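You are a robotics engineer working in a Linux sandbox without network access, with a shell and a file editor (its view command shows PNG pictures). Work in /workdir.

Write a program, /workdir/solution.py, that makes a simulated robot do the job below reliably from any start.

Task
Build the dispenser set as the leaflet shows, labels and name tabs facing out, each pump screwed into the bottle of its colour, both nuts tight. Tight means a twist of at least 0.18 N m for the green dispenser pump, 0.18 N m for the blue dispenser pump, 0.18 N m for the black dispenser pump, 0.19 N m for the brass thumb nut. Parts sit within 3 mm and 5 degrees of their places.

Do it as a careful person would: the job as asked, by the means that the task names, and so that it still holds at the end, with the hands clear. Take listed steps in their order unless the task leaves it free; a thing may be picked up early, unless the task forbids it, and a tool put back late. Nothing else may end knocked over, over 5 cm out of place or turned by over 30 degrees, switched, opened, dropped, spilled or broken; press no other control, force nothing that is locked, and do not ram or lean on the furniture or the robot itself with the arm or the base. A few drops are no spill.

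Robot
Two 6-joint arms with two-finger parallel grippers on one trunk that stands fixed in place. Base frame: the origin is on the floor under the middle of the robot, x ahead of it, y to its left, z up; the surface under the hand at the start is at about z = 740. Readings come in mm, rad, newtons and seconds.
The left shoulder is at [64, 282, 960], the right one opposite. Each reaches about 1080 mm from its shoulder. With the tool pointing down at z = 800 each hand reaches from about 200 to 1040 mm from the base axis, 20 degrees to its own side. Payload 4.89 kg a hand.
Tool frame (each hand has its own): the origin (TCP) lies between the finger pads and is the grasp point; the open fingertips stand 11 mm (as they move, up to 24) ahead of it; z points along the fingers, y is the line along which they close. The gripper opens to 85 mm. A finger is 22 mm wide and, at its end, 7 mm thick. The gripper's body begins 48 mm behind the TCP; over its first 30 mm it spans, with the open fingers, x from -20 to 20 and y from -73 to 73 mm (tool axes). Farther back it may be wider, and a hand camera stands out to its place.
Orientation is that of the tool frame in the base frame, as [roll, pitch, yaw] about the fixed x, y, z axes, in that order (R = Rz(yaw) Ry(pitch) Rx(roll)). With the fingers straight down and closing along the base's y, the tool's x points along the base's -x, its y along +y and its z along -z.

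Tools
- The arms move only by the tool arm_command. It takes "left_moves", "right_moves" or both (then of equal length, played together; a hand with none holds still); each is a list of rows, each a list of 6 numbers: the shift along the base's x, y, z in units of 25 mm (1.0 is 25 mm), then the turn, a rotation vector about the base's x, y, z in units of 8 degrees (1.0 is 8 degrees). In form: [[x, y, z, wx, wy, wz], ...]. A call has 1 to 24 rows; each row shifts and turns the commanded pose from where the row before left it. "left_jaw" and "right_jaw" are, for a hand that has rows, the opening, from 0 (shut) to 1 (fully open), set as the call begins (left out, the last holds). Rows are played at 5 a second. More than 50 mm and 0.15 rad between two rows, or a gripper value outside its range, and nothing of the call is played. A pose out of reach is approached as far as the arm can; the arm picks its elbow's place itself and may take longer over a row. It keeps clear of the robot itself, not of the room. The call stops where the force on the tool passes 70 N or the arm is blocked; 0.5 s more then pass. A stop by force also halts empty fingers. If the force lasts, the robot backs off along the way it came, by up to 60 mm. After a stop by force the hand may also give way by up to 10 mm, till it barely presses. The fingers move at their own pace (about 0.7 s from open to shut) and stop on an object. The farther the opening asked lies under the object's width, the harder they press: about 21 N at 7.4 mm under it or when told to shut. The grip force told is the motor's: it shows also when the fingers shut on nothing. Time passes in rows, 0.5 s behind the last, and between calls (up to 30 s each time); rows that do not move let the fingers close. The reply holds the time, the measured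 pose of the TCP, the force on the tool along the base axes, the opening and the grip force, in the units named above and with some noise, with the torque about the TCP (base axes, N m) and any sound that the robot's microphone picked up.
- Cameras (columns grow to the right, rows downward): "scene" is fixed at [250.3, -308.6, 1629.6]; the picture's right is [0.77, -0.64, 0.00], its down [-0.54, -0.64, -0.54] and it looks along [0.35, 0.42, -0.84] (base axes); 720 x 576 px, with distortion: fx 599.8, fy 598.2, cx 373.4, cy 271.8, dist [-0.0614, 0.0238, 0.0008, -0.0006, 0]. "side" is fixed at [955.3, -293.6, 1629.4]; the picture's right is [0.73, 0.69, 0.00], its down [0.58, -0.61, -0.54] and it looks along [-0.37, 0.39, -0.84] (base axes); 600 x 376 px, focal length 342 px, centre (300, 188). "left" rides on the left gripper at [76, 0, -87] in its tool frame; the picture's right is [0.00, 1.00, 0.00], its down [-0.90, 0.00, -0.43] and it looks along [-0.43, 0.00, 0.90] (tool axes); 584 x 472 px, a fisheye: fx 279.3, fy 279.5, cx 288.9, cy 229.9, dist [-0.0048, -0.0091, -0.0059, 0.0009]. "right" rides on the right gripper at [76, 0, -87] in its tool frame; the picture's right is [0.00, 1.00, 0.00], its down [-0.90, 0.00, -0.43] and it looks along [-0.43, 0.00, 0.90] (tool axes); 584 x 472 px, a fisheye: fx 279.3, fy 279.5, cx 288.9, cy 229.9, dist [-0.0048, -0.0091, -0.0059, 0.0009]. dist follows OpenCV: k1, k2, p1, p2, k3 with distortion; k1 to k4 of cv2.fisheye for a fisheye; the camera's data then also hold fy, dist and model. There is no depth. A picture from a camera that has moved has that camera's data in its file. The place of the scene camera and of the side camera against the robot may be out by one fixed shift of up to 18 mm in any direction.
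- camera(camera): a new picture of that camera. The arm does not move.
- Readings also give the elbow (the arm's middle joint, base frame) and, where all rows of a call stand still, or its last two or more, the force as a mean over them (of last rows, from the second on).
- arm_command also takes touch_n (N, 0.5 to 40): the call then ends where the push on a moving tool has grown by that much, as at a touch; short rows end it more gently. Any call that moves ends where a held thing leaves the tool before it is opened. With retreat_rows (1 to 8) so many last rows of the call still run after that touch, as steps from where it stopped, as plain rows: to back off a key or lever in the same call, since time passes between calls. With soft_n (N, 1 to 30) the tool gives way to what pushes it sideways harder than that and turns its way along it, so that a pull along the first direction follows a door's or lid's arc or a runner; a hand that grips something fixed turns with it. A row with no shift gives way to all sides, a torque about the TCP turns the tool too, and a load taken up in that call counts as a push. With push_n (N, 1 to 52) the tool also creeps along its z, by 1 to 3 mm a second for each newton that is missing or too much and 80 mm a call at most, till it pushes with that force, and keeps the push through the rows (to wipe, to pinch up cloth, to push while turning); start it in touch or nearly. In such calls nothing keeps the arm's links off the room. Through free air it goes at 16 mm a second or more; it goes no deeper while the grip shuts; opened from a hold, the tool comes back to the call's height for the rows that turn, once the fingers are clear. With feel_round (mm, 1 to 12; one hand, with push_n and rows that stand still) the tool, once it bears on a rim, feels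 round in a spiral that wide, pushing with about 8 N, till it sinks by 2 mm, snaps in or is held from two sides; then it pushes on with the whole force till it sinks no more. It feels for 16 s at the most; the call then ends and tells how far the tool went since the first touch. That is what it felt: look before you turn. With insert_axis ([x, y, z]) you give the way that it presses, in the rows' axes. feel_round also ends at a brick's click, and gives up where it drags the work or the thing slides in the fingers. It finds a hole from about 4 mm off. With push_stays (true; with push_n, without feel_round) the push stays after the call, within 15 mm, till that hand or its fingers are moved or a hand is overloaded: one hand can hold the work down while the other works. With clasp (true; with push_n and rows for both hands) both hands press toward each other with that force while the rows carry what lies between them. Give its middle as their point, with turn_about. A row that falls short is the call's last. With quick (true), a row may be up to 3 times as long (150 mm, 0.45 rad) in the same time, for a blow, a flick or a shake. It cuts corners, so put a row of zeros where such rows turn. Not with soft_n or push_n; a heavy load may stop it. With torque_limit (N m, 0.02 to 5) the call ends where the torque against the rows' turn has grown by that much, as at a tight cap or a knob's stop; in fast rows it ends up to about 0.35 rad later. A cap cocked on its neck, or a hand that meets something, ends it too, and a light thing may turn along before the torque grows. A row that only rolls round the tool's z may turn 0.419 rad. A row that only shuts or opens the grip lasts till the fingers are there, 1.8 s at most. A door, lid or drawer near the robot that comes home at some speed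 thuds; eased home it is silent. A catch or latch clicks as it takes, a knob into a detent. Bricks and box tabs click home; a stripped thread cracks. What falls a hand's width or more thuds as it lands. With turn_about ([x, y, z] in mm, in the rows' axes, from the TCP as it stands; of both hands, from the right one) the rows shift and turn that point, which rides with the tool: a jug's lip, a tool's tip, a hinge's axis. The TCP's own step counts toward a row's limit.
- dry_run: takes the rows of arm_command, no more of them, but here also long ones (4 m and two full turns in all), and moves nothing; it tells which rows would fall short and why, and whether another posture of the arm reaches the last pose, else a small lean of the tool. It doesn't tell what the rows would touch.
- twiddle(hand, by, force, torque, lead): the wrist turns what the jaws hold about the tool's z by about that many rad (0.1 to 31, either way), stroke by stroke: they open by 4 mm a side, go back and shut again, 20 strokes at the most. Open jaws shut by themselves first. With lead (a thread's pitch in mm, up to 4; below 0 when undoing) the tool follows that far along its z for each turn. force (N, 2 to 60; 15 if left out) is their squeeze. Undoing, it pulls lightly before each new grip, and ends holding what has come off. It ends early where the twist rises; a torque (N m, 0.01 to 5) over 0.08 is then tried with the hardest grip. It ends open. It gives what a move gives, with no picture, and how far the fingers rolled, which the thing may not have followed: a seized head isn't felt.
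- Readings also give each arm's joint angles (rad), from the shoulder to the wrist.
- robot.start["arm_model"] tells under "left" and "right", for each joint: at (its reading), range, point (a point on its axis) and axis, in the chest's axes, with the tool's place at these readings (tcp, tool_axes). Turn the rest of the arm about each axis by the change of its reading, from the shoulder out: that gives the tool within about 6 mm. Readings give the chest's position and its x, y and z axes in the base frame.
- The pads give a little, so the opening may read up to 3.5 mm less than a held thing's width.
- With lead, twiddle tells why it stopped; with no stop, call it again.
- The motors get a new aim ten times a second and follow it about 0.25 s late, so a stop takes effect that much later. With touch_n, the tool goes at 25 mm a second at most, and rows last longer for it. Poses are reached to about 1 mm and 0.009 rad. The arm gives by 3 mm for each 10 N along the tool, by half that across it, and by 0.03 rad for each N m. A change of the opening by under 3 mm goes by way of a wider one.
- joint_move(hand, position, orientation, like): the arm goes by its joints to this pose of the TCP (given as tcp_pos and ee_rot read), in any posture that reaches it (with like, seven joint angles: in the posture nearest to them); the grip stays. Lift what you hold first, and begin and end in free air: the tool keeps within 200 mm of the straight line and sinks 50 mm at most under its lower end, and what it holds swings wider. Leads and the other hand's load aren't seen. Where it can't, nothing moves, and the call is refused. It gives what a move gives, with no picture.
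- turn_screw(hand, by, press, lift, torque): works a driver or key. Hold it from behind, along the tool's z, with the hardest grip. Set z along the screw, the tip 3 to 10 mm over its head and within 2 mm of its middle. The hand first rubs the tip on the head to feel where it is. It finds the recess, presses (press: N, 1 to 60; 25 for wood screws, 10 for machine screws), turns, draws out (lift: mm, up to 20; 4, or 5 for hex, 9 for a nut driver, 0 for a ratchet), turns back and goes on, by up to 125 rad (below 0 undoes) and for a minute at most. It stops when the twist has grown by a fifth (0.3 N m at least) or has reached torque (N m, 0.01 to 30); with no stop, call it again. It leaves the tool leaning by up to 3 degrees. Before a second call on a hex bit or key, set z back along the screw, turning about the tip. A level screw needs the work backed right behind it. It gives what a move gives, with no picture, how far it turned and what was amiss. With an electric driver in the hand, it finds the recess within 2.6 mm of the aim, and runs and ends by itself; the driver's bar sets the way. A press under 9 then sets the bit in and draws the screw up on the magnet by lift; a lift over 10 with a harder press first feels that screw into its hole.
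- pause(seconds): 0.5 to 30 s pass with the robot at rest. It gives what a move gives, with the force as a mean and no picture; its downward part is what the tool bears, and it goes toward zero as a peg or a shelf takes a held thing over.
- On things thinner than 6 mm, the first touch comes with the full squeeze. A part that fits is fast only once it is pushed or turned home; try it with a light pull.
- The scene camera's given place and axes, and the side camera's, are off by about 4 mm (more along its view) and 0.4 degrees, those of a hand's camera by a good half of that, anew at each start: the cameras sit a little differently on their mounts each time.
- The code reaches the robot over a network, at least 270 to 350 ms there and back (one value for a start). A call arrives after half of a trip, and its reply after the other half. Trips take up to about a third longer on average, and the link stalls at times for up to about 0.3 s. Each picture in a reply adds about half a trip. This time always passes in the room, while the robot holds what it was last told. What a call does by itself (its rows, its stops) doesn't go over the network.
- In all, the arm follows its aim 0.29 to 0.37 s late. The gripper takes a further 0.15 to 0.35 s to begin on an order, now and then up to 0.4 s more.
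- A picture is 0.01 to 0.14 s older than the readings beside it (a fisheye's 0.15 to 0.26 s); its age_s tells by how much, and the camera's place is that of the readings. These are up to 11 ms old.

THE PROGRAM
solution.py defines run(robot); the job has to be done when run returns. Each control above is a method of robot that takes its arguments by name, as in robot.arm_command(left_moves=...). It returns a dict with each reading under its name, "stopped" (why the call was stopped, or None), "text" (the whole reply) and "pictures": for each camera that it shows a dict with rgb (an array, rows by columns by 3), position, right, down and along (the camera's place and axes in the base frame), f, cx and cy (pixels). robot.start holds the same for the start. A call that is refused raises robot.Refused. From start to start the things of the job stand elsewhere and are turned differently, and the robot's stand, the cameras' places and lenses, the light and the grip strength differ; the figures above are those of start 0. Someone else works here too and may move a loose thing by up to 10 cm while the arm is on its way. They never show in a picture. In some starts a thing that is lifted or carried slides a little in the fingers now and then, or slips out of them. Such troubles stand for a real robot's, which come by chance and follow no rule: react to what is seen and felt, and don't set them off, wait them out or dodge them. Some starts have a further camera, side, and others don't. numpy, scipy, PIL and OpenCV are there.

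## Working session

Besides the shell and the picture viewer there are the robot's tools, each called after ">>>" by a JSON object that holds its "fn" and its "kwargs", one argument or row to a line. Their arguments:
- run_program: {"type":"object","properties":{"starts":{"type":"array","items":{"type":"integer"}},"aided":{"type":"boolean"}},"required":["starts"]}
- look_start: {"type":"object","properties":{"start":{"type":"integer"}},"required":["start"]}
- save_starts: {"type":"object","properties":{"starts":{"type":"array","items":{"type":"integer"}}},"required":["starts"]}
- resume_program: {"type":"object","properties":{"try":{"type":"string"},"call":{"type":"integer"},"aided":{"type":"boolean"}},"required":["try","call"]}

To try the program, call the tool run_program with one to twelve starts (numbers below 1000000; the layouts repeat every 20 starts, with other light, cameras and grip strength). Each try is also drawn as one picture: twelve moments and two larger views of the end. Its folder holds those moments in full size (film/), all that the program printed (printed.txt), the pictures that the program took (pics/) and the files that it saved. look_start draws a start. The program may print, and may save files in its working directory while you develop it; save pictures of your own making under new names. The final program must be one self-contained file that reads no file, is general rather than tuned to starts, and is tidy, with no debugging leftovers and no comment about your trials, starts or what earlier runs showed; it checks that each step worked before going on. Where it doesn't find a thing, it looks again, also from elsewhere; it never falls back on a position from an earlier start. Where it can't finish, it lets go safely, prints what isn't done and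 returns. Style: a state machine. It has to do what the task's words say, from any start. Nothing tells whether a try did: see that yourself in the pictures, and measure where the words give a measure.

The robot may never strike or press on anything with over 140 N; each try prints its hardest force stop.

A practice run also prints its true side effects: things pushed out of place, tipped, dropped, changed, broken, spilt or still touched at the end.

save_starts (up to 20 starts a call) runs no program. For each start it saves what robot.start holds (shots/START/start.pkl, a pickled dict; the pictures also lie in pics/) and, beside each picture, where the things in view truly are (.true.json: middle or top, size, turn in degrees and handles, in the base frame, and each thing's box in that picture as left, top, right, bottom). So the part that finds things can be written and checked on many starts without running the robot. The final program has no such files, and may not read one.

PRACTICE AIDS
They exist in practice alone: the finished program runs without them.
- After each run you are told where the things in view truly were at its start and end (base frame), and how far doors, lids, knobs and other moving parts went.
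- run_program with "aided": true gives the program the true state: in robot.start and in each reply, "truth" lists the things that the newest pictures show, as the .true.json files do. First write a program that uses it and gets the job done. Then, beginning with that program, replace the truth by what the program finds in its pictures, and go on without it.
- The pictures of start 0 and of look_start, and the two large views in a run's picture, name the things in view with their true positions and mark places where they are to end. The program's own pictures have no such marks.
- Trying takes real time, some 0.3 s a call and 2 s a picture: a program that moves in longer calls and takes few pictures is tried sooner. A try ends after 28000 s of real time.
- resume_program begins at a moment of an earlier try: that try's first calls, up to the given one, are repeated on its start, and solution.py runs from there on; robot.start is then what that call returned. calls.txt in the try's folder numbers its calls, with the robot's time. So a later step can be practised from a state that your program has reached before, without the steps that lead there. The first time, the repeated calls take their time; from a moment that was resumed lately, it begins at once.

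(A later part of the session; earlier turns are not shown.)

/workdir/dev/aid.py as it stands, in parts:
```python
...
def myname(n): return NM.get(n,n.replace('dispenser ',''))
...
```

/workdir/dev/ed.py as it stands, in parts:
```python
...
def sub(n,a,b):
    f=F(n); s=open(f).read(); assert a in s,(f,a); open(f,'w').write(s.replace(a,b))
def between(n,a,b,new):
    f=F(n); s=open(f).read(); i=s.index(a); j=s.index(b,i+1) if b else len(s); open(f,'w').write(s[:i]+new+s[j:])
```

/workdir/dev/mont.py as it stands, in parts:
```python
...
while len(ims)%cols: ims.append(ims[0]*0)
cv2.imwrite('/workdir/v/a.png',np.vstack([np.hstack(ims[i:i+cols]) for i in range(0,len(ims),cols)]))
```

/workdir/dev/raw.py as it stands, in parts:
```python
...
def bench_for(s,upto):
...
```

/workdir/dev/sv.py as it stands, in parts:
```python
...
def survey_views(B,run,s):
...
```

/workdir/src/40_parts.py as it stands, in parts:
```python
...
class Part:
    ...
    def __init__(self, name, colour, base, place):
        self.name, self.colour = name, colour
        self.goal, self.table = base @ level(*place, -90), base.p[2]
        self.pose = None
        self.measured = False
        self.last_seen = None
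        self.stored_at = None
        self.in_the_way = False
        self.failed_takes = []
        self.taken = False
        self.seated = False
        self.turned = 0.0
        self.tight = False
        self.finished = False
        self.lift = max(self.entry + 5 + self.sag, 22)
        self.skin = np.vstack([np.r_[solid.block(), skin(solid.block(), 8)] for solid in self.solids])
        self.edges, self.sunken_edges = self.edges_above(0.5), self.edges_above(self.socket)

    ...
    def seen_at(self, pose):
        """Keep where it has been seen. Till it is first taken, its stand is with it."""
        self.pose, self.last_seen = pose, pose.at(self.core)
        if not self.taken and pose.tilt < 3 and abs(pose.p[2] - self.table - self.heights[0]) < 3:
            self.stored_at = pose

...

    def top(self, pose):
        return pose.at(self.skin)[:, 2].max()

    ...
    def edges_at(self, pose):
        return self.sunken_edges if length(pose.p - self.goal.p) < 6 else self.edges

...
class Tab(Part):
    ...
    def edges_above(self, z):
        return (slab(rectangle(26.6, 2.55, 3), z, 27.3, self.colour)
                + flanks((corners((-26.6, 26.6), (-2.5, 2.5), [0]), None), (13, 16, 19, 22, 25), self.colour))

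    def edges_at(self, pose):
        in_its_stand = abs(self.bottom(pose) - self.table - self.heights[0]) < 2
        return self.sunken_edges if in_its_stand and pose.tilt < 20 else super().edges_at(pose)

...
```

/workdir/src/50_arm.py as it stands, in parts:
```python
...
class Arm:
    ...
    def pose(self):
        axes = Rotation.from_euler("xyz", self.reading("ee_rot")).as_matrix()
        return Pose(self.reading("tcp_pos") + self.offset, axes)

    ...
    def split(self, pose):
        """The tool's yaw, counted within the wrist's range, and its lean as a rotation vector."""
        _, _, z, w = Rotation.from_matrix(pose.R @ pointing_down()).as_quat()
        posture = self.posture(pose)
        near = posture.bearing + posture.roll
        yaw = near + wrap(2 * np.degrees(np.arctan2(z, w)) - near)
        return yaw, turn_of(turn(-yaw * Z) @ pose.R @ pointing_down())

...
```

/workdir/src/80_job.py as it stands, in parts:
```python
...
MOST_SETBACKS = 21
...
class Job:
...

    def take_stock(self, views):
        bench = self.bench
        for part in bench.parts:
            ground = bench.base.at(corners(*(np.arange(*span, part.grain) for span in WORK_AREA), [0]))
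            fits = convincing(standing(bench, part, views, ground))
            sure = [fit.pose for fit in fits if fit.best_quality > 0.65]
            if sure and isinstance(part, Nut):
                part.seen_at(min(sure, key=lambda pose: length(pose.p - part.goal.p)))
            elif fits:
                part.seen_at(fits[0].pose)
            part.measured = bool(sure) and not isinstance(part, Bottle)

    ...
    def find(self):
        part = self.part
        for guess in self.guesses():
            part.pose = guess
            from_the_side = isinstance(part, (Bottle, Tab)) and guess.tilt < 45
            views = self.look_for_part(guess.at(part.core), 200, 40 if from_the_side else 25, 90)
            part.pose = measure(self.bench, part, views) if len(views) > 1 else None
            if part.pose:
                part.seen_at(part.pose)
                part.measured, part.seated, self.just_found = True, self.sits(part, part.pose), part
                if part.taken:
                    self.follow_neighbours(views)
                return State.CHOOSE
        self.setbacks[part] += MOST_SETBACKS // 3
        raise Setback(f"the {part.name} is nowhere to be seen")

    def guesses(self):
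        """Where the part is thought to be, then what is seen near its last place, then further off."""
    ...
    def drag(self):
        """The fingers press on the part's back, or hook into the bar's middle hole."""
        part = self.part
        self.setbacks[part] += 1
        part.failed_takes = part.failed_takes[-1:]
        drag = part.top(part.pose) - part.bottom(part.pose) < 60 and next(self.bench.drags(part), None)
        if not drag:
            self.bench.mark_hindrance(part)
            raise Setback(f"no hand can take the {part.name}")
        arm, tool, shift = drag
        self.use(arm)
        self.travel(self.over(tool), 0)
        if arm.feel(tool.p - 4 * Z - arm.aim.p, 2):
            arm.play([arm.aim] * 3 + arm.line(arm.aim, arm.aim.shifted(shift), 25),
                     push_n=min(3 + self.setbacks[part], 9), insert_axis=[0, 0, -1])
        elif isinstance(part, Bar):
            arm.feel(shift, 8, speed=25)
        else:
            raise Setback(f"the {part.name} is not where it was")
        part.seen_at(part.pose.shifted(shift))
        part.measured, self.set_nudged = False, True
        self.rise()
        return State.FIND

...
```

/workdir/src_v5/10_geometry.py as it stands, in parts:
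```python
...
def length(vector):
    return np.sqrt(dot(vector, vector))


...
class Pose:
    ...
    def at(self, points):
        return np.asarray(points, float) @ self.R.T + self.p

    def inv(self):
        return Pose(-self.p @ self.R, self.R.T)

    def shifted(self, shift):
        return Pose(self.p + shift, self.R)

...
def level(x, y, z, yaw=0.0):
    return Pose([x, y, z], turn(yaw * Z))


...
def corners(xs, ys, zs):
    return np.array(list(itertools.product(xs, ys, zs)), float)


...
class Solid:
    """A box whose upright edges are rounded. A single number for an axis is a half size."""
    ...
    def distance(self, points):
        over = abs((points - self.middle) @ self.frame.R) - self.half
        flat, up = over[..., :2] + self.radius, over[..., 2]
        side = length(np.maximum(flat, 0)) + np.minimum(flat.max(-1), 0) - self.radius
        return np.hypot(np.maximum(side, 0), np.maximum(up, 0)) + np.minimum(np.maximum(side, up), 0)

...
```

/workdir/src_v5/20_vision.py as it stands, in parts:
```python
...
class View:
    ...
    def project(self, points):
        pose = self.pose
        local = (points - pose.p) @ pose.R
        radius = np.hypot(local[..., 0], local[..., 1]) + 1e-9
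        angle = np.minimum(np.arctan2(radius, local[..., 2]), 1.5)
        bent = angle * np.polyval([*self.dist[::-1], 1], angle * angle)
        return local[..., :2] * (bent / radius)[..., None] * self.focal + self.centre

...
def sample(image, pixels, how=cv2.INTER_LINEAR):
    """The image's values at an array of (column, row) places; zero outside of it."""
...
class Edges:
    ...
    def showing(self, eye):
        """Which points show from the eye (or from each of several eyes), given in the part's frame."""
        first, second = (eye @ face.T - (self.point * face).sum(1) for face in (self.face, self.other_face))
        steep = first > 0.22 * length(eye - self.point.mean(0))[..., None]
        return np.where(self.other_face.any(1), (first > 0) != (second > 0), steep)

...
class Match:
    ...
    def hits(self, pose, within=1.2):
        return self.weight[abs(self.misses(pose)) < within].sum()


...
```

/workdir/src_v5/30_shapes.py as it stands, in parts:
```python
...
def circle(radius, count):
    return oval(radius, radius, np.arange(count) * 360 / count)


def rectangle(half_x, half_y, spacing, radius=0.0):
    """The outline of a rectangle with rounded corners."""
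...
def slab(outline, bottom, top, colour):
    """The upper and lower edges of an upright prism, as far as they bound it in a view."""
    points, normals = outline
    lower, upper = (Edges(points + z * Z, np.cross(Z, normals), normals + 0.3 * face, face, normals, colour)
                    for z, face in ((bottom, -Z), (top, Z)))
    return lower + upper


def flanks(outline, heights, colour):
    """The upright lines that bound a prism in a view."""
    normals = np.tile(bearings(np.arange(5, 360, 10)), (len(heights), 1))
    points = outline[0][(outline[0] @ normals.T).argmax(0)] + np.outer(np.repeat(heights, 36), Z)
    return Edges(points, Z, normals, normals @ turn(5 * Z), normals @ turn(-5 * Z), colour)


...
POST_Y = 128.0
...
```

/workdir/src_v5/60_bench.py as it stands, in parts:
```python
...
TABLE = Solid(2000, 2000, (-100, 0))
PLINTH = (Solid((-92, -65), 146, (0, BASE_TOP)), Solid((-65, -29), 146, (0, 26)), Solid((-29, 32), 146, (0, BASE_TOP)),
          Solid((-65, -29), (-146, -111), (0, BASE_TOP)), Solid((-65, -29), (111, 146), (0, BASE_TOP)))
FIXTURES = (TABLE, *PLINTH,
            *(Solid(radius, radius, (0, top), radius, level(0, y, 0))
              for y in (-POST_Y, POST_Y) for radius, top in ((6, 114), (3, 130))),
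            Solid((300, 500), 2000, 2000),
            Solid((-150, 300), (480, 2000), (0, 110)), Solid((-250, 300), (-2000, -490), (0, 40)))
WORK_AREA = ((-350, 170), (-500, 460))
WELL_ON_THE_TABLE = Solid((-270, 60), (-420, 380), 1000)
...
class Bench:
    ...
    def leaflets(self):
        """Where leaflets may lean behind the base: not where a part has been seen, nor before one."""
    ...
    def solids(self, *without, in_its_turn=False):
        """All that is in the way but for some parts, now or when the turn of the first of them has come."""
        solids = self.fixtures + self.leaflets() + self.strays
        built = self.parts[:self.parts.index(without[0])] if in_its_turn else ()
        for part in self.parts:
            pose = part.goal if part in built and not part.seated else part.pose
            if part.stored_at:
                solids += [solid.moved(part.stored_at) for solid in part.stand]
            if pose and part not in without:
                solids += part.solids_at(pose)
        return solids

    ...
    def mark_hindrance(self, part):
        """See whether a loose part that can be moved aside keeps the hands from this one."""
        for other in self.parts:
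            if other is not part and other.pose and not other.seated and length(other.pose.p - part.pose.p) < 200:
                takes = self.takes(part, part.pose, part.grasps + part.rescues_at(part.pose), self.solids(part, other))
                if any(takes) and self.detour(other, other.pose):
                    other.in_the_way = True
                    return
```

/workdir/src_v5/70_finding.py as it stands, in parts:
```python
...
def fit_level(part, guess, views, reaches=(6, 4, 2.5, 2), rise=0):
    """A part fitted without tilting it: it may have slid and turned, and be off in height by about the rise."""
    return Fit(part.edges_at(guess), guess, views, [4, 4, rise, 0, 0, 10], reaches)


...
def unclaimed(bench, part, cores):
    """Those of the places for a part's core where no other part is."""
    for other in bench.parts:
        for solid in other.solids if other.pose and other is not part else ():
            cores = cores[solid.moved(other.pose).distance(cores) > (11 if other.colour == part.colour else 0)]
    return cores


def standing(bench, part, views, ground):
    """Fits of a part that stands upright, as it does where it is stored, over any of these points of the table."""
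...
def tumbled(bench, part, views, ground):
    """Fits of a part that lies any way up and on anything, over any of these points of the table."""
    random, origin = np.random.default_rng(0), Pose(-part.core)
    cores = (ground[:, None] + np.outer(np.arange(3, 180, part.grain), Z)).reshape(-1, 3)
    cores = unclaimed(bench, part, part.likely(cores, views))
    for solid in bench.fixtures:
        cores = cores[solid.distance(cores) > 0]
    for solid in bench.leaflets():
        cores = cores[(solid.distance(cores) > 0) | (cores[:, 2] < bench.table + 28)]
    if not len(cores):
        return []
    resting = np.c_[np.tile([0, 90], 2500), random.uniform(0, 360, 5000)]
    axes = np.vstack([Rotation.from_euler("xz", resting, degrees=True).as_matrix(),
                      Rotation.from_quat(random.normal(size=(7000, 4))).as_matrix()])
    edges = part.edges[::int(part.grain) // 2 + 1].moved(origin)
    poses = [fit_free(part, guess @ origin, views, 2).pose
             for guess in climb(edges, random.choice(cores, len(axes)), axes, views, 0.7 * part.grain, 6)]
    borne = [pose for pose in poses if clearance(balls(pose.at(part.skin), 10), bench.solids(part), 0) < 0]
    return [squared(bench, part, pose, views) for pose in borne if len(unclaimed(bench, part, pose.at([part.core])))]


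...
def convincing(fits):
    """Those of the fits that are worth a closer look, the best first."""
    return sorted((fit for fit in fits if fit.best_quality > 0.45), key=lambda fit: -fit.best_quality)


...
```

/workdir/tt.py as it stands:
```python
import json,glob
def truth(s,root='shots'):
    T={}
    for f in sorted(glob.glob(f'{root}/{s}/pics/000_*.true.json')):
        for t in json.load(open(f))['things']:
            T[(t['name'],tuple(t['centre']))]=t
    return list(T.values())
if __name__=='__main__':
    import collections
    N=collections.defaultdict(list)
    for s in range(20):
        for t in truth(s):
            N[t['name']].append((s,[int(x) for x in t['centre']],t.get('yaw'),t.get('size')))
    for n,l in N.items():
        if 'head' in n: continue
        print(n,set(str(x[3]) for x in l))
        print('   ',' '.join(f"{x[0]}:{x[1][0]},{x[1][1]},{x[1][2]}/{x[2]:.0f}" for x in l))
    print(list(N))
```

```bash
cd /workdir; cat src/20_vision*.py
```

```text
# --------------------------------------------------------------------------
# Pictures, and fitting a part's edges to them
# --------------------------------------------------------------------------

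# Weights of red, green and blue whose sum rises on the way off a thing of that colour.
TINTS = {"green": (1.2, -1.4, 0.4), "blue": (1.2, 0.0, -1.0), "brass": (-0.7, -0.3, 1.0), "wood": (-0.6, -0.2, 1.0),
         "black": (0.33, 0.33, 0.33), "shade": (0.33, 0.33, 0.33), "steel": (0.33, 0.33, 0.33),
         "glass": (0.33, 0.33, 0.33)}


def is_coloured(rgb, colour):
    """Which of these balanced pixels may be of that colour. Steel mirrors any colour."""
    red, green, blue = np.moveaxis(rgb, -1, 0)
    if colour == "green":
        return green > 1.25 * np.maximum(red, blue) + 0.015
    if colour == "blue":
        return (blue > 1.35 * red + 0.03) & (blue > green)
    if colour == "brass":
        glaring = (green > 1) & (blue < 0.84 * green)
        return ((blue < 0.42 * green - 0.02) | glaring) & (green > 0.6 * red) & (green < red + 0.2 * glaring)
    if colour == "black":
        return (rgb.max(-1) < 0.36) & (np.maximum(green, blue) < 1.25 * red + 0.04) & (red < blue + 0.14)
    return np.ones(red.shape, bool)


class Mount:
    """How a hand camera sits against its stated place, as a step for Pose.nudged."""

    SPREAD = np.array([3.0, 3.0, 6.0, 0.4, 0.4, 0.4])

    def __init__(self):
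        self.error = np.zeros(6)


class View:
    """A picture of a hand camera, balanced so that the table is grey. sight tells how far each pixel sees."""

    def __init__(self, picture, mount, tool, opening):
        left, _, right = np.linalg.svd(np.array([picture[k] for k in ("right", "down", "along")]).T)
        self.stated = Pose(picture["position"], left @ right)
        self.mount, self.tool = mount, tool
        self.focal = np.array([picture["f"], picture.get("fy", picture["f"])])
        self.centre = np.array([picture["cx"], picture["cy"]])
        self.dist = np.array(picture["dist"][:4], float)
        self.rgb = picture["rgb"].astype(np.float32)
        self.sight = self._lens_circle()
        self.hide(tool.at(block) for block in gripper_blocks(opening))
        self._balance()

    @property
    def pose(self):
        return self.stated.nudged(self.mount.error)

    def _lens_circle(self):
        rows, columns = np.indices(self.rgb.shape[:2])
        inside = np.hypot(columns - self.centre[0], rows - self.centre[1]) < 1.03 * self.focal[0]
        inside[:3] = inside[-3:] = inside[:, :3] = inside[:, -3:] = False
        return inside * np.float32(5000)

    def _balance(self):
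        pixels = self.rgb[::3, ::3][self.sight[::3, ::3] > 0] + 1
        grey = pixels.mean(1)
        bright = pixels[(grey >= np.median(grey)) & (grey <= np.percentile(grey, 97))]
        tint = np.log(bright / bright.mean(1, keepdims=True))
        cast = np.zeros(3)
        for width in (0.12, 0.08, 0.05, 0.03, 0.03):
            weight = np.exp(-0.5 * (length(tint - cast) / width) ** 2) + 1e-12
            cast = weight @ tint / weight.sum()
        self.rgb *= (np.exp(-cast) / np.percentile(grey, 80)).astype(np.float32)
        self.smooth = cv2.GaussianBlur(self.rgb, (0, 0), 0.7)

    def hide(self, blocks, margin=6):
        """Leave out what lies behind these convex sets of points."""
        for block in blocks:
            first, second = np.triu_indices(len(block), 1)
            share = np.linspace(0, 1, 6)[:, None, None]
            points = (block[first] * share + block[second] * (1 - share)).reshape(-1, 3)
            hull = cv2.convexHull(np.rint(self.project(points)).astype(np.int32))
            cv2.fillConvexPoly(self.sight, hull, 0)
            cv2.polylines(self.sight, [hull], True, 0, 2 * margin)

    def heed(self, solids, decoys):
        """Leave out what lies behind the solids, and all that is in line with the decoys."""
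        flat = (np.dstack(np.indices(self.sight.shape)[::-1, 1::3, 1::3]) - self.centre) / self.focal
        rays = np.dstack([unit(flat) * np.sin(length(flat))[..., None], np.cos(length(flat))]) @ self.pose.R.T
        sight = np.min([solid.far_side(self.pose.p, rays) for solid in solids], 0)
        for solid in decoys:
            sight[cv2.dilate(np.isfinite(solid.far_side(self.pose.p, rays)).astype(np.uint8), None) > 0] = 0
        sight = cv2.resize(sight.astype(np.float32), self.sight.shape[::-1], interpolation=cv2.INTER_NEAREST)
        self.sight = np.minimum(self.sight, sight)
        return self

    def project(self, points):
        pose = self.pose
        local = (points - pose.p) @ pose.R
        radius = np.hypot(local[..., 0], local[..., 1]) + 1e-9
        angle = np.minimum(np.arctan2(radius, local[..., 2]), 1.5)
        bent = angle * np.polyval([*self.dist[::-1], 1], angle * angle)
        return local[..., :2] * (bent / radius)[..., None] * self.focal + self.centre

    def sees(self, points, pixels):
        return sample(self.sight, pixels, cv2.INTER_NEAREST) > length(points - self.pose.p)

    def shows(self, points, detail):
        """Which points are in sight, and near enough to make out a detail of that size."""
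        return self.sees(points, self.project(points)) & (1.4 * length(points - self.pose.p) < detail * self.focal[0])

    def gaps(self, points, colour):
        """How far each point lies, across the line of sight, from the nearest patch of that colour."""
        pixels = cv2.distanceTransform((~is_coloured(self.smooth, colour)).astype(np.uint8), cv2.DIST_L2, 3)
        return sample(pixels, self.project(points), cv2.INTER_NEAREST) * length(points - self.pose.p) / self.focal[0]


def sample(image, pixels, how=cv2.INTER_LINEAR):
    """The image's values at an array of (column, row) places; zero outside of it."""
    flat = pixels.reshape(-1, 2)
    padded = np.zeros(((len(flat) // 512 + 1) * 512, 2), np.float32)
    padded[:len(flat)] = flat
    values = cv2.remap(image, padded.reshape(-1, 512, 2), None, how)
    return values.reshape(len(padded), -1)[:len(flat)].reshape(pixels.shape[:-1] + image.shape[2:])


class Edges:
    """Points along a part's edges, in its own frame.

    Each has the edge's direction (along), the way off the part (out), the normals of the faces beside
    it and the part's colour there. It shows where just one of those faces is seen; a print has only one.
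    """

    FIELDS = ("point", "along", "out", "face", "other_face", "colour")

    def __init__(self, point, along, out, face, other_face, colour):
        self.point, self.along, self.out, self.face, self.other_face = (
            np.array(np.broadcast_to(value, np.shape(point)), float) for value in (point, along, out, face, other_face))
        self.colour = np.array(np.broadcast_to(colour, len(point)))
        self.tint = np.array([TINTS[name] for name in self.colour]).reshape(-1, 3)
        self.signed = ~np.isin(self.colour, ("steel", "glass"))

    def __add__(self, other):
        return Edges(*(np.concatenate([getattr(self, name), getattr(other, name)]) for name in self.FIELDS))

    def __getitem__(self, which):
        return Edges(*(getattr(self, name)[which] for name in self.FIELDS))

    def moved(self, pose):
        return Edges(pose.at(self.point), *(getattr(self, name) @ pose.R.T for name in self.FIELDS[1:-1]), self.colour)

    def showing(self, eye):
        """Which points show from the eye (or from each of several eyes), given in the part's frame."""
        first, second = (eye @ face.T - (self.point * face).sum(1) for face in (self.face, self.other_face))
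        steep = first > 0.22 * length(eye - self.point.mean(0))[..., None]
        return np.where(self.other_face.any(1), (first > 0) != (second > 0), steep)

    def painted(self, rgb, which=slice(None)):
        """Which of these pixels, taken at some of the points, have the part's colour."""
        result = np.zeros(rgb.shape[:-1], bool)
        for name in set(self.colour):
            rows = (self.colour == name)[which]
            result[rows] = is_coloured(rgb[rows], name)
        return result


class Match:
    """The edge in one view that lies nearest to each showing point of a part."""

    STEP = 0.5

    def __init__(self, edges, pose, view, reach):
        edges = edges[edges.showing(pose.inv().at(view.pose.p))]
        pixel = view.project(pose.at(edges.point))
        along = unit(view.project(pose.at(edges.point + 0.2 * edges.along)) - pixel)
        normal = along[:, ::-1] * [1, -1]
        outward = view.project(pose.at(edges.point + 0.2 * edges.out)) - pixel
        normal *= np.where((normal * outward).sum(1) < 0, -1, 1)[:, None]
        offset, strength = self._strongest(edges, view, pixel, along, normal, reach)
        target = pixel + offset[:, None] * normal
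        seen = view.sees(pose.at(edges.point), np.stack([pixel, target])).all(0)
        found = seen & (strength > 0.035)
        self.view, self.showing, self.expected = view, len(pixel), int(seen.sum())
        self.point, self.target, self.normal = edges.point[found], target[found], normal[found]
        self.weight = np.minimum(strength[found] / 0.12, 1)

    def _strongest(self, edges, view, pixel, along, normal, reach):
        offsets = np.arange(-reach - 3, reach + 1.6, self.STEP)
        line = pixel[:, None] + offsets[:, None] * normal[:, None]
        colour = sum(sample(view.rgb, line + side * along[:, None], cv2.INTER_CUBIC)
                     for side in (-1.5, -0.5, 0.5, 1.5)) / 4
        painted = edges.painted(colour)
        value, grey = (colour[:, 3:] * edges.tint[:, None]).sum(2), colour[:, 6:-3].mean(2)
        slope = value[:, 4:] + value[:, 3:-1] - value[:, 1:-3] - value[:, :-4]
        slope = np.where(edges.signed[:, None], slope, abs(slope)) / 1.5
        before, here, after = slope[:, :-2], slope[:, 1:-1], slope[:, 2:]
        peak = (here >= before) & (here > after) & (painted[:, :-9] | painted[:, 3:-6])
        strength, offsets = np.where(peak, here, 0) / (grey + 0.15), offsets[6:-3]
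        merit = np.sqrt(np.clip(strength, 1e-9, 0.5)) * np.exp(-0.7 * (offsets / reach) ** 2)
        best = np.arange(len(pixel)), merit.argmax(1)
        fine = (after - before)[best] / (2 * np.maximum((2 * here - before - after)[best], 1e-6))
        return offsets[best[1]] + self.STEP * np.clip(fine, -0.5, 0.5), strength[best]

    def misses(self, pose):
        return ((self.view.project(pose.at(self.point)) - self.target) * self.normal).sum(1)

    def hits(self, pose, within=1.2):
        return self.weight[abs(self.misses(pose)) < within].sum()


class Fit:
    """A part's pose as fitted to its edges in some views, beginning at a guess.

    spread says how far the guess may be off (0 holds it fixed), as a step in the given frame or else
    in level axes at the part's origin. The mounts that are named are fitted along with it.
    quality is the share of the expected edge points that were found in their place, best_quality is
    that share in the two best views alone, and doubt is what is left of the spread.
    """

    def __init__(self, edges, guess, views, spread, reaches=(6, 4, 2.5, 2, 2), frame=None, mounts=()):
        self.frame, self.mounts = frame or Pose(guess.p), mounts
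        self.guess = self.frame.inv() @ guess
        spread = np.concatenate([spread] + [mount.SPREAD for mount in mounts]).astype(float)
        state = np.concatenate([np.zeros(6)] + [mount.error for mount in mounts])
        free = np.flatnonzero(spread)
        prior = np.diag(spread[free] ** -2)
        for reach in reaches:
            self.matches = [Match(edges, self._take(state), view, reach) for view in views]
            misses = self._misses(state)
            slopes = np.stack([(self._misses(state + 0.01 * np.eye(len(state))[i]) - misses) / 0.01
                               for i in free], 1)
            trust = np.concatenate([match.weight for match in self.matches])
            step = np.zeros(len(free))
            for width in reach * np.array([0.8, 0.5, 0.3, 0.25, 0.25]):
                weighted = slopes.T * trust / (1 + ((misses + slopes @ step) / width) ** 2)
                certainty = weighted @ slopes + prior
                step = -np.linalg.solve(certainty, weighted @ misses + prior @ state[free])
            state[free] += step
        self.pose = self._take(state)
        hits, expected, showing = np.array([(match.hits(self.pose), match.expected, match.showing)
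                                            for match in self.matches]).T
        self.expected = expected.sum()
        self.quality = hits.sum() / max(self.expected, 12)
        self.best_quality = np.sort(hits / np.maximum(np.maximum(expected, 0.7 * showing), 12))[-2:].mean()
        doubt = np.zeros(len(state))
        doubt[free] = np.sqrt(np.diag(np.linalg.inv(certainty)))
        self.doubt = doubt[:6]

    def _take(self, state):
        for index, mount in enumerate(self.mounts, 1):
            mount.error = state[6 * index:6 * index + 6].copy()
        return self.frame.nudged(state[:6]) @ self.guess

    def _misses(self, state):
        pose = self._take(state)
        return np.concatenate([match.misses(pose) for match in self.matches])


def contrast(edges, origins, axes, views, gap):
    """For the edges put in each of many frames: how well the colour steps across them (-1 to 1)."""
    total, count = np.zeros(len(origins)), np.zeros(len(origins))
    axes = np.broadcast_to(axes, (len(origins), 3, 3))
    for view in views:
        shown = np.flatnonzero(view.shows(origins + axes @ edges.point.mean(0), gap))
        eyes = np.einsum("ni,nij->nj", view.pose.p - origins, axes)
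        frame, which = np.nonzero(edges.showing(eyes[shown]))
        frame, points = shown[frame], edges.point[which]
        across = unit(np.cross(edges.along[which], eyes[frame] - points))
        across *= gap * np.sign(dot(across, edges.out[which]))[:, None]
        beside = np.stack([origins[frame] + dot(axes[frame], (points + side * across)[:, None]) for side in (-1, 1)])
        pixels = view.project(beside)
        seen = view.sees(beside[0], pixels).all(0)
        inside, outside = sample(view.smooth, pixels)
        rise = np.tanh(dot(np.log((outside + 0.08) / (inside + 0.08)), edges.tint[which]) / 0.3)
        rise = np.minimum(np.where(edges.signed[which], rise, abs(rise)), 0.3 + edges.painted(inside, which))
        total += np.bincount(frame, rise * seen, len(origins))
        count += np.bincount(frame, 0.4 + 0.6 * seen, len(origins))
    return total / (count + 10)


def leaders(scores, origins, axes, apart, keep):
    """The poses with the best scores, no two of them close together."""
    best = []
    for index in np.argsort(-scores):
        if len(best) < keep and scores[index] > 0.1 and all(length(origins[index] - pose.p) > apart for pose in best):
            best.append(Pose(origins[index], axes[index]))
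    return best


def search(edges, origins, yaws, views, gap, keep=1):
    """The upright poses that suit the views best, of all at these origins and yaws."""
    found = []
    for yaw in yaws:
        scores = contrast(edges, origins, turn(yaw * Z), views, gap)
        found += [(scores[i], origins[i], turn(yaw * Z)) for i in np.argsort(-scores)[:20 * keep]]
    return leaders(*map(np.array, zip(*found)), 7 * gap, keep) if found else []


def climb(edges, origins, axes, views, gap, keep):
    """The poses that suit the views best, as reached from the most promising frames in ever smaller steps."""
    random = np.random.default_rng(0)
    levers = np.sqrt([(np.cross(edges.point, axis) ** 2).sum(1).mean() for axis in (X, Y, Z)])
    scores = contrast(edges, origins, axes, views, 1.3 * gap)
    for count, size in ((200, 1.0), (150, 1.0), (100, 1.0), (70, 0.7), (50, 0.5), (40, 0.35), (30, 0.25)):
        parents = np.repeat(np.argsort(-scores)[:count], 25)
        steps = gap * size * random.standard_t(2, (len(parents), 6)) * (random.random((len(parents), 6)) < 0.5)
        steps[::25] = 0
        origins = origins[parents] + dot(axes[parents], steps[:, None, :3])
        axes = axes[parents] @ Rotation.from_rotvec(steps[:, 3:] / levers).as_matrix()
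        scores = contrast(edges, origins, axes, views, (0.5 + 0.5 * size) * gap)
        best = scores.reshape(-1, 25).argmax(1) + np.arange(0, len(parents), 25)
        scores, origins, axes = scores[best], origins[best], axes[best]
    return leaders(scores, origins, axes, 0.6 * gap, keep)
```

```bash
cd /workdir; cp -r src src_v6; cat dev/ed.py; grep -n "class Solid" -A48 src/30_shapes*.py src/10_geo*.py | cut -d- -f2- | cut -c1-140 | head -70; sed -n '/# ---- PLACE/,/def lower/p' src/80_job.py
```

```text
import glob
def F(n): return glob.glob(f'/workdir/src/{n}*')[0] if isinstance(n,int) else '/workdir/'+n
def sub(n,a,b):
    f=F(n); s=open(f).read(); assert a in s,(f,a); open(f,'w').write(s.replace(a,b))
def between(n,a,b,new):
    f=F(n); s=open(f).read(); i=s.index(a); j=s.index(b,i+1) if b else len(s); open(f,'w').write(s[:i]+new+s[j:])
src/10_geometry.py:138:class Solid:
139-    """A box whose upright edges are rounded. A single number for an axis is a half size."""
140-
141-    def __init__(self, xs, ys, zs, radius=0.0, frame=Pose()):
142-        self.bounds = np.array([(-span, span) if np.isscalar(span) else span for span in (xs, ys, zs)], float)
143-        self.radius, self.frame = radius, frame
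144-        self.middle = frame.at(self.bounds.mean(1))
145-        self.half = np.ptp(self.bounds, axis=1) / 2
146-        self.extent = abs(frame.R) @ self.half
147-
148-    def moved(self, pose):
149-        return Solid(*self.bounds, self.radius, pose @ self.frame)
150-
151-    def distance(self, points):
152-        over = abs((points - self.middle) @ self.frame.R) - self.half
153-        flat, up = over[..., :2] + self.radius, over[..., 2]
154-        side = length(np.maximum(flat, 0)) + np.minimum(flat.max(-1), 0) - self.radius
155-        return np.hypot(np.maximum(side, 0), np.maximum(up, 0)) + np.minimum(np.maximum(side, up), 0)
156-
157-    def far_side(self, eye, rays):
158-        """How far from the eye each ray leaves the solid; endless if it misses."""
159-        half = self.half - 0.15 * self.radius * (X + Y)
160-        start, rays = (eye - self.middle) @ self.frame.R, rays @ self.frame.R + 1e-9
161-        enters, leaves = (-start / rays - abs(half / rays)).max(-1), (-start / rays + abs(half / rays)).min(-1)
162-        return np.where(leaves > np.maximum(enters, 0), leaves, np.inf)
163-
164-    def block(self):
165-        """The solid as a convex set of points."""
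166-        core = corners(*np.outer(self.half - [self.radius, self.radius, 0], (-1, 1)))
167-        ring = np.array([turn(angle * Z) @ X for angle in range(0, 360, 30)]) * self.radius
168-        points = np.unique((core[:, None] + ring).reshape(-1, 3).round(6), axis=0)
169-        return self.middle + points @ self.frame.R.T
170-
171-
172-def clearance(spheres, solids, enough):
173-    """How far some balls keep off the solids, counted up to what is enough."""
174-    points, radii = spheres[:, :3], spheres[:, 3]
175-    margin = radii.max() + enough
176-    low, high = points.min(0), points.max(0)
177-    middle, extent = (low + high) / 2, (high - low) / 2 + margin
178-    gap = enough
179-    for solid in solids:
180-        if (abs(solid.middle - middle) < solid.extent + extent).all():
181-            near = (abs(points - solid.middle) < solid.extent + margin).all(1)
182-            gap = (solid.distance(points[near]) - radii[near]).min(initial=gap)
183-    return gap
184-
185-
186-# --------------------------------------------------------------------------
    # ---- PLACE: carry the part to its place in the set, feel it in and let go ----

    def place(self):
        part = self.part
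        target = self.follow_base([self.carry()]) @ self.transfer.target
        self.transfer = self.transfer._replace(target=target)
        if isinstance(part, Pump):
            target = Pose(np.r_[self.bench.partner(part, Bottle).pose.at(84 * Z)[:2], target.p[2]], target.R)
        self.set_nudged = True
        if isinstance(part, Trough):
            self.lay_in(target @ self.hold.inv())
        else:
            self.insert(target @ self.hold.inv())
        self.let_go()
        part.pose, part.seated, part.turned = target, True, 0.0
        return State.CHECK

    def carry(self):
        """Bring the part over its target and see how it sits in the fingers. Gives that view."""
        arm, part, bench, hold = self.arm, self.part, self.bench, self.hold
        solids, sagged = bench.solids(part), hold.shifted(-part.sag * arm.aim.R[2])
        hand = np.vstack([hand_balls(round(arm.opening)), *(balls(way.at(part.skin), 0) for way in (hold, sagged))])
        lowest = arm.aim.p[2] + bench.table + OVER_FLAT_PARTS - part.bottom(arm.aim @ hold)
        target = self.transfer.target.shifted(max(part.lift, OVER_THE_TARGET) * Z) @ hold.inv()
        route = bench.route(arm, target, hand, solids, lowest, lambda tool: bench.hazard(tool.at(hold.p), solids))
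        arm.move(*route, speed=150)
        if not self.holding(self.transfer.grasp.width):
            raise Setback(f"the {part.name} has slipped")
        view = arm.look()
        self.hold = hold_in(view, part, hold)
        if length(hold.step_to(self.hold)[3:]) > 10:
            raise Setback(f"the {part.name} has swung in the fingers")
        return view

    def lower(self, height, force, speed=15):
```

```bash
cd /workdir/dev; export OMP_NUM_THREADS=1 OPENBLAS_NUM_THREADS=1; python3 - <<'E'
from raw import *
import collections
D=collections.defaultdict(list)
for s in range(20):
    for t in truth(s):
        D[myname(t['name'])].append(np.array(t['centre'][:2])-BS[s]) if 'centre' in t else None
for k,v in D.items():
    v=np.array(v); print(k,len(v),v.min(0).round(),v.max(0).round())
E
```

```text
green bottle 20 [-323.  115.] [ 88. 382.]
green name tab 20 [-242.  179.] [-78. 293.]
blue bottle 20 [-137.  181.] [105. 385.]
blue name tab 20 [-203.  177.] [-38. 289.]
black bottle 20 [-265.  194.] [114. 387.]
black name tab 20 [-282.  180.] [-118.  297.]
locking bar 20 [-176. -104.] [-141.   16.]
drip trough 20 [-286.  -53.] [-217.   69.]
green pump 20 [ -81. -355.] [  78. -258.]
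blue pump 20 [-219. -337.] [ -62. -252.]
black pump 20 [-150. -346.] [   8. -255.]
brass thumb nut 40 [-303. -431.] [-26.  14.]
blue pump head 20 [-220. -342.] [ -62. -257.]
black pump head 20 [-151. -351.] [   8. -260.]
green pump head 14 [ -81. -360.] [  53. -263.]
tab block 6 [-242.  211.] [-87. 293.]
```

```bash
cd /workdir/dev; export OMP_NUM_THREADS=1 OPENBLAS_NUM_THREADS=1; python3 - <<'E'
from ed import *
sub(60,'''FIXTURES = (TABLE, *PLINTH,
            *(Solid(radius, radius, (0, top), radius, level(0, y, 0))
              for y in (-POST_Y, POST_Y) for radius, top in ((6, 114), (3, 130))),
            Solid((300, 500), 2000, 2000),
            Solid((-150, 300), (480, 2000), (0, 110)), Solid((-250, 300), (-2000, -490), (0, 40)))
''','''POSTS = tuple(Solid(radius, radius, (0, top), radius, level(0, y, 0))
              for y in (-POST_Y, POST_Y) for radius, top in ((6, 114), (3, 130)))
WALL = Solid((300, 500), 2000, 2000)
NEIGHBOURS = (Solid((-150, 300), (480, 2000), (0, 110)), Solid((-250, 300), (-2000, -490), (0, 40)))
FIXTURES = (TABLE, *PLINTH, *POSTS, WALL, *NEIGHBOURS)
''')
sub(60,'''        """All that is in the way but for some parts, now or when the turn of the first of them has come."""
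        solids = self.fixtures + self.leaflets() + self.strays
''','''        """All that is in the way but for some parts, now or when the turn of the first of them has come."""
        return self.supports(*without, in_its_turn=in_its_turn) + self.leaflets()

    def supports(self, *without, in_its_turn=False):
        """Those of the solids that something can rest on."""
        solids = self.fixtures + self.strays
''')
sub(60,'''        """See whether a loose part that can be moved aside keeps the hands from this one."""''','''        """Tells whether a loose part that can be moved aside keeps the hands from this one, and marks it."""''')
sub(60,'''                    other.in_the_way = True
                    return
''','''                    other.in_the_way = True
                    return True
        return False
''')
sub(70,'''where no other part is."""
''','''where no other part is, and none of the neighbours' things."""
    for solid in NEIGHBOURS:
        cores = cores[solid.distance(bench.base.inv().at(cores) * [1, 1, 0] + Z) > 0]
''')
sub(70,'''10), bench.solids(part), 0) < 0]''','''10), bench.supports(part), 0) < 0]''')
sub(40,'''        self.failed_takes = []
''','''        self.failed_takes = []
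        self.dead_ends = []
''')
sub(40,'''    def top(self, pose):''','''    def is_doubtful(self, pose):
        """Whether what is seen there could not be taken, time and again: it may be a look-alike."""
        return sum(length(pose.at(self.core) - place) < 60 for place in self.dead_ends) > 1

    def top(self, pose):''')
between(80,'''    def take_stock(self, views):''','''            fits = convincing(''','''    def take_stock(self, views):
        """Black has the most look-alikes, so it comes last: parts that share a stand are sought near each other."""
        bench = self.bench
        for part in sorted(bench.parts, key=lambda part: part.colour == "black"):
            ground = bench.base.at(corners(*(np.arange(*span, part.grain) for span in WORK_AREA), [0]))
            for mate in bench.parts:
                if part.stand and type(mate) is type(part) and mate.measured and mate.stored_at:
                    ground = ground[length((ground - mate.pose.p)[:, :2]) < 170]
                    part.last_seen = mate.last_seen
''')
sub(80,'''        for guess in self.guesses():
''','''        for guess in itertools.filterfalse(part.is_doubtful, self.guesses()):
''')
sub(80,'''        self.setbacks[part] += MOST_SETBACKS // 3
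''','''        self.setbacks[part] += 0 if part.dead_ends else MOST_SETBACKS // 3
        part.dead_ends = []
''')
sub(80,'''            self.bench.mark_hindrance(part)
''','''            if not self.bench.mark_hindrance(part):
                part.dead_ends.append(part.pose.at(part.core))
''')
E
cd ..; dev/build; cat dev/t10.py | head -20; cat > dev/sv2.py <<'E'
from sv import *
for rs in sys.argv[1:]:
    run,s=rs.split('_start'); s=int(s)
    T=bench_for(s,0)
    try: views,fit,ns=survey_views(T,run,s)
    except Exception as e: print(rs,'skip',e); continue
    B=Bench(fit.pose,T.arms); out=[]
    for part,t in sorted(zip(B.parts,T.parts),key=lambda p:p[0].colour=='black'):
        ground = B.base.at(corners(*(np.arange(*span, part.grain) for span in WORK_AREA), [0]))
        for mate in B.parts:
            if part.stand and type(mate) is type(part) and mate.measured and mate.stored_at:
                ground = ground[length((ground - mate.pose.p)[:, :2]) < 170]
        fits = sorted(standing(B, part, views, ground),key=lambda f:-f.best_quality)
        ts=[u for u in T.parts if u is t or isinstance(u,Nut) and isinstance(t,Nut)]
        d=lambda f:min(length(f.pose.p-u.pose.p) for u in ts)
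        good=max([f.best_quality for f in fits if d(f)<4],default=0); bad=max([f.best_quality for f in fits if d(f)>(100 if isinstance(part,(Bar,Trough)) else 30)],default=0)
        if good-bad<.25 or good<.6: out.append(f'{part.name} {good:.2f}/{bad:.2f}')
        if convincing(fits): part.seen_at(fits[0].pose); part.measured=fits[0].best_quality>.65
    print(rs,round(fit.quality,2),out,flush=True)
E
cd dev; (python3 sv2.py $(ls ../runs | grep ^025) > /tmp/a.txt &  python3 sv2.py $(ls ../runs | grep ^024) > /tmp/b.txt; wait); cat /tmp/a.txt /tmp/b.txt
```

```text
from core import *
import os; os.chdir('/workdir'); sys.path.insert(0,'/workdir')
from tt import truth
BS={0:(785,0),2:(785,0),6:(785,0),15:(785,0),1:(685,0),3:(785,100),4:(685,100),18:(685,100),5:(685,50),13:(685,50),7:(785,-100),8:(785,-100),9:(635,50),10:(735,50),11:(635,0),12:(835,-50),14:(635,-100),16:(735,0),17:(785,50),19:(735,-50)}
if __name__=='__main__':
  for key in ('bottle','nut','black dispenser pump','green name','locking','trough'):
    print(key,' '.join(f"{s}:"+'|'.join(sorted(set(f"{t['centre'][0]-BS[s][0]:.0f},{t['centre'][1]-BS[s][1]:.0f}" for t in truth(s) if key in t['name'] and 'head' not in t['name']))) for s in range(20)))
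  print({(t['name'],str(t.get('size'))) for s in range(20) for t in truth(s) if not any(k in t['name'] for k in('bottle','tab','nut'))})
  st=pickle.load(open('shots/6/start.pkl','rb'))
  class R: start=st
  print(np.array(st['arm_model']['left']['point']),np.array(st['arm_model']['left']['axis']))
  A={h:Arm(R,h) for h in('left','right')}
  print(vars(A['left']).keys(),A['left'].wrist_offset,A['right'].wrist_offset,A['left'].wrist_link,A['left'].hand_length,A['left'].full_stretch)
  for P in load('008')[:13]:
    h=P['cam'];r=P['read'];p=toolof(r,h);q=np.array(r[h+'_joint angles'])
    print(h,np.round(A[h].posture(p)[:3]),A[h].posture(p).joints[1].round(),r[h+"_elbow"],np.degrees(q).round(0),round(817.2-np.sqrt(425**2+392.2**2+2*425*392.2*np.cos(q[3]))))
  print({(t['name'],str(t.get('size')),str(t['centre'])) for r in('006','008','009') for P in load(r) for t in P['truth'] if any(k in t['name'] for k in('rack','rest','block','hold','stand','leaf'))})
025_start800 0.96 []
025_start801 0.97 []
025_start802 0.94 []
025_start803 0.96 []
025_start804 0.91 ['black name tab 0.62/0.43']
025_start805 0.95 []
025_start806 0.93 ['black name tab 0.54/0.43']
025_start807 0.96 []
025_start808 0.94 []
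025_start809 0.94 []
024_start810 0.95 []
024_start811 0.93 []
024_start812 0.97 []
024_start813 0.94 []
024_start814 0.95 []
024_start815 0.94 []
024_start816 0.97 []
024_start817 0.96 []
024_start818 0.9 []
024_start819 0.96 []
```

```bash
cd /workdir/dev; export OMP_NUM_THREADS=1 OPENBLAS_NUM_THREADS=1; cat > sv3.py <<'E'
from sv import *
rows=[]
for s in (804,806):
    T=bench_for(s,0); views,fit,ns=survey_views(T,'025',s); p=T.parts[10]; pose=p.pose.shifted(-.9*Z); row=[]
    f=fit_level(p,pose,views[4:])
    for v,m in zip(views[4:],f.matches):
        c=v.project(pose.at(p.core)); h=40; k=5
        im=np.clip(v.rgb[...,::-1],0,1)**.6*255
        M=np.array([[k,0,k*(h-c[0])],[0,k,k*(h-c[1])]]); im=cv2.warpAffine(im.astype(np.uint8),M,(2*h*k,2*h*k),flags=cv2.INTER_CUBIC)
        e=p.edges_at(pose); e=e[e.showing(f.pose.inv().at(v.pose.p))]
        for q in v.project(f.pose.at(e.point)): cv2.circle(im,tuple((M@[*q,1]).astype(int).tolist()),1,(0,0,255),-1)
        for q in m.target: cv2.circle(im,tuple((M@[*q,1]).astype(int).tolist()),1,(0,255,0),-1)
        cv2.putText(im,f'{m.hits(f.pose):.0f}/{m.expected}',(5,20),0,.6,(0,255,255),2); row.append(im)
        print(sample(v.smooth,v.project(pose.at([[0,0,25],[20,0,13],[-20,0,25]]))).round(2).tolist())
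    rows.append(np.hstack(row))
cv2.imwrite('/workdir/v/a.png',np.vstack(rows))
E
python3 sv3.py
```

```text
[[0.15000000596046448, 0.12999999523162842, 0.10999999940395355], [0.3100000023841858, 0.23999999463558197, 0.11999999731779099], [0.18000000715255737, 0.15000000596046448, 0.11999999731779099]]
[[0.3499999940395355, 0.33000001311302185, 0.3199999928474426], [0.27000001072883606, 0.18000000715255737, 0.029999999329447746], [0.36000001430511475, 0.3400000035762787, 0.33000001311302185]]
[[0.25, 0.23000000417232513, 0.20999999344348907], [0.2199999988079071, 0.1599999964237213, 0.07000000029802322], [0.25999999046325684, 0.23000000417232513, 0.20999999344348907]]
[[0.1599999964237213, 0.14000000059604645, 0.10000000149011612], [0.15000000596046448, 0.09000000357627869, 0.009999999776482582], [0.18000000715255737, 0.15000000596046448, 0.10999999940395355]]
[[0.20000000298023224, 0.14000000059604645, 0.07000000029802322], [0.3199999928474426, 0.25, 0.14000000059604645], [0.1899999976158142, 0.14000000059604645, 0.07999999821186066]]
[[0.4000000059604645, 0.3700000047683716, 0.3400000035762787], [0.36000001430511475, 0.3100000023841858, 0.2800000011920929], [0.5, 0.4699999988079071, 0.44999998807907104]]
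[[0.2199999988079071, 0.1599999964237213, 0.09000000357627869], [0.28999999165534973, 0.2199999988079071, 0.10000000149011612], [0.23999999463558197, 0.17000000178813934, 0.10000000149011612]]
[[0.28999999165534973, 0.23999999463558197, 0.20000000298023224], [0.1899999976158142, 0.10999999940395355, 0.009999999776482582], [0.3100000023841858, 0.25999999046325684, 0.2199999988079071]]
```

View /workdir/v/a.png

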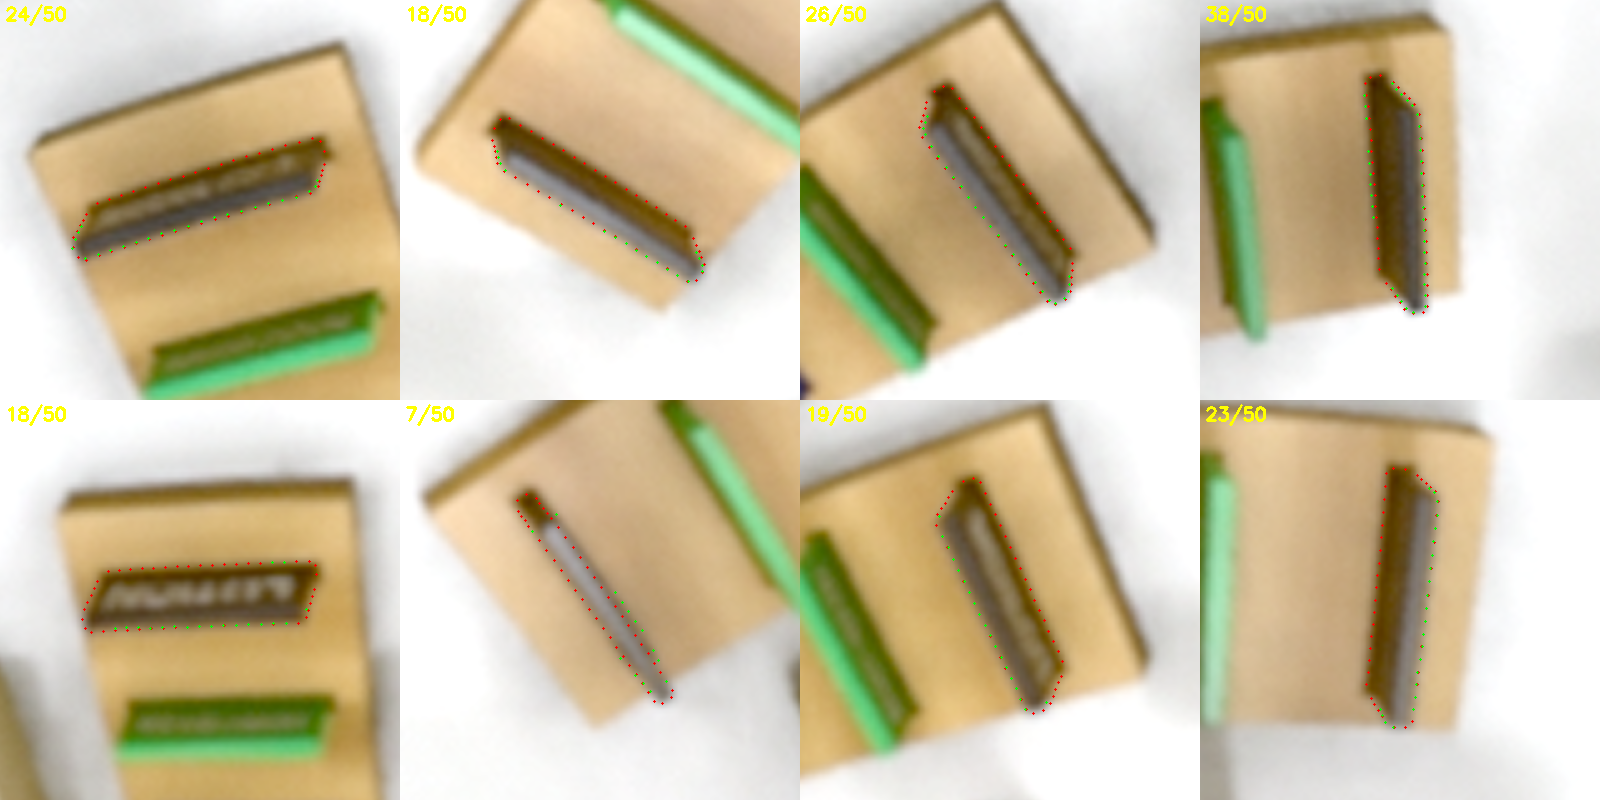

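```bash
cd /workdir/dev; export OMP_NUM_THREADS=1 OPENBLAS_NUM_THREADS=1; grep -n '"shade"' ../src/*.py; python3 - <<'E'
from ed import *
between(20,'TINTS = {','\n\n\ndef is_coloured','''TINTS = {"green": (1.2, -1.4, 0.4), "blue": (1.2, 0.0, -1.0), "brass": (-0.7, -0.3, 1.0), "wood": (-0.6, -0.2, 1.0),
         **dict.fromkeys(("black", "gloss", "shade", "steel", "glass"), (0.33, 0.33, 0.33))}''')
sub(20,'''    """Which of these balanced pixels may be of that colour. Steel mirrors any colour."""''','''    """Which of these balanced pixels may be of that colour. Gloss is black that mirrors wood; steel mirrors all."""''')
sub(20,'''    if colour == "black":
        return (rgb.max(-1) < 0.36) & (np.maximum(green, blue) < 1.25 * red + 0.04) & (red < blue + 0.14)
''','''    if colour == "gloss":
        return (red < 0.3 + 0.5 * blue) & (np.maximum(green, blue) < 1.25 * red + 0.04)
    if colour == "black":
        return (rgb.max(-1) < 0.36) & (np.maximum(green, blue) < 1.25 * red + 0.04) & (red < blue + 0.14)
''')
sub(40,'''        return (slab(rectangle(26.6, 2.55, 3), z, 27.3, self.colour)
                + flanks((corners((-26.6, 26.6), (-2.5, 2.5), [0]), None), (13, 16, 19, 22, 25), self.colour))
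''','''        colour = "gloss" if self.colour == "black" and z == self.socket else self.colour
        return (slab(rectangle(26.6, 2.55, 3), z, 27.3, colour)
                + flanks((corners((-26.6, 26.6), (-2.5, 2.5), [0]), None), (13, 16, 19, 22, 25), colour))
''')
sub('dev/sv2.py','if good-bad<.25 or good<.6:','if good-bad<.3 or good<.7 or part is B.parts[10]:')
E
cd ..; dev/build; cd dev; (python3 sv2.py $(ls ../runs | grep ^025) > /tmp/a.txt &  python3 sv2.py $(ls ../runs | grep ^024) > /tmp/b.txt; wait); cat /tmp/a.txt /tmp/b.txt
```

```text
../src/20_vision.py:7:         "black": (0.33, 0.33, 0.33), "shade": (0.33, 0.33, 0.33), "steel": (0.33, 0.33, 0.33),
../src/30_shapes.py:89:        edges += rim(rectangle(19.85, 25.3, spacing, 16.3), [0, y, BASE_TOP], "shade")
../src/30_shapes.py:90:        edges += rim(rectangle(3.1, 27.6, spacing), [SLOT_X, y, BASE_TOP], "shade")
025_start800 0.96 ['black name tab 1.00/0.39']
025_start801 0.97 ['black name tab 1.00/0.46']
025_start802 0.94 ['black name tab 1.00/0.34']
025_start803 0.96 ['black name tab 1.00/0.49']
025_start804 0.91 ['green pump 0.65/0.00', 'black name tab 1.00/0.24']
025_start805 0.95 ['black name tab 1.00/0.27']
025_start806 0.93 ['black name tab 1.00/0.39']
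025_start807 0.96 ['black name tab 0.99/0.72']
025_start808 0.94 ['black name tab 1.00/0.21']
025_start809 0.94 ['black name tab 1.00/0.36']
024_start810 0.95 ['black name tab 1.00/0.39']
024_start811 0.93 ['black name tab 1.00/0.68']
024_start812 0.97 ['black name tab 1.00/0.44']
024_start813 0.94 ['black name tab 1.00/0.41']
024_start814 0.95 ['black bottle 0.81/0.52', 'black name tab 1.00/0.76']
024_start815 0.94 ['black name tab 1.00/0.66']
024_start816 0.97 ['black name tab 1.00/0.55']
024_start817 0.96 ['black name tab 1.00/0.32']
024_start818 0.9 ['black name tab 1.00/0.49']
024_start819 0.96 ['black name tab 1.00/0.50']
```

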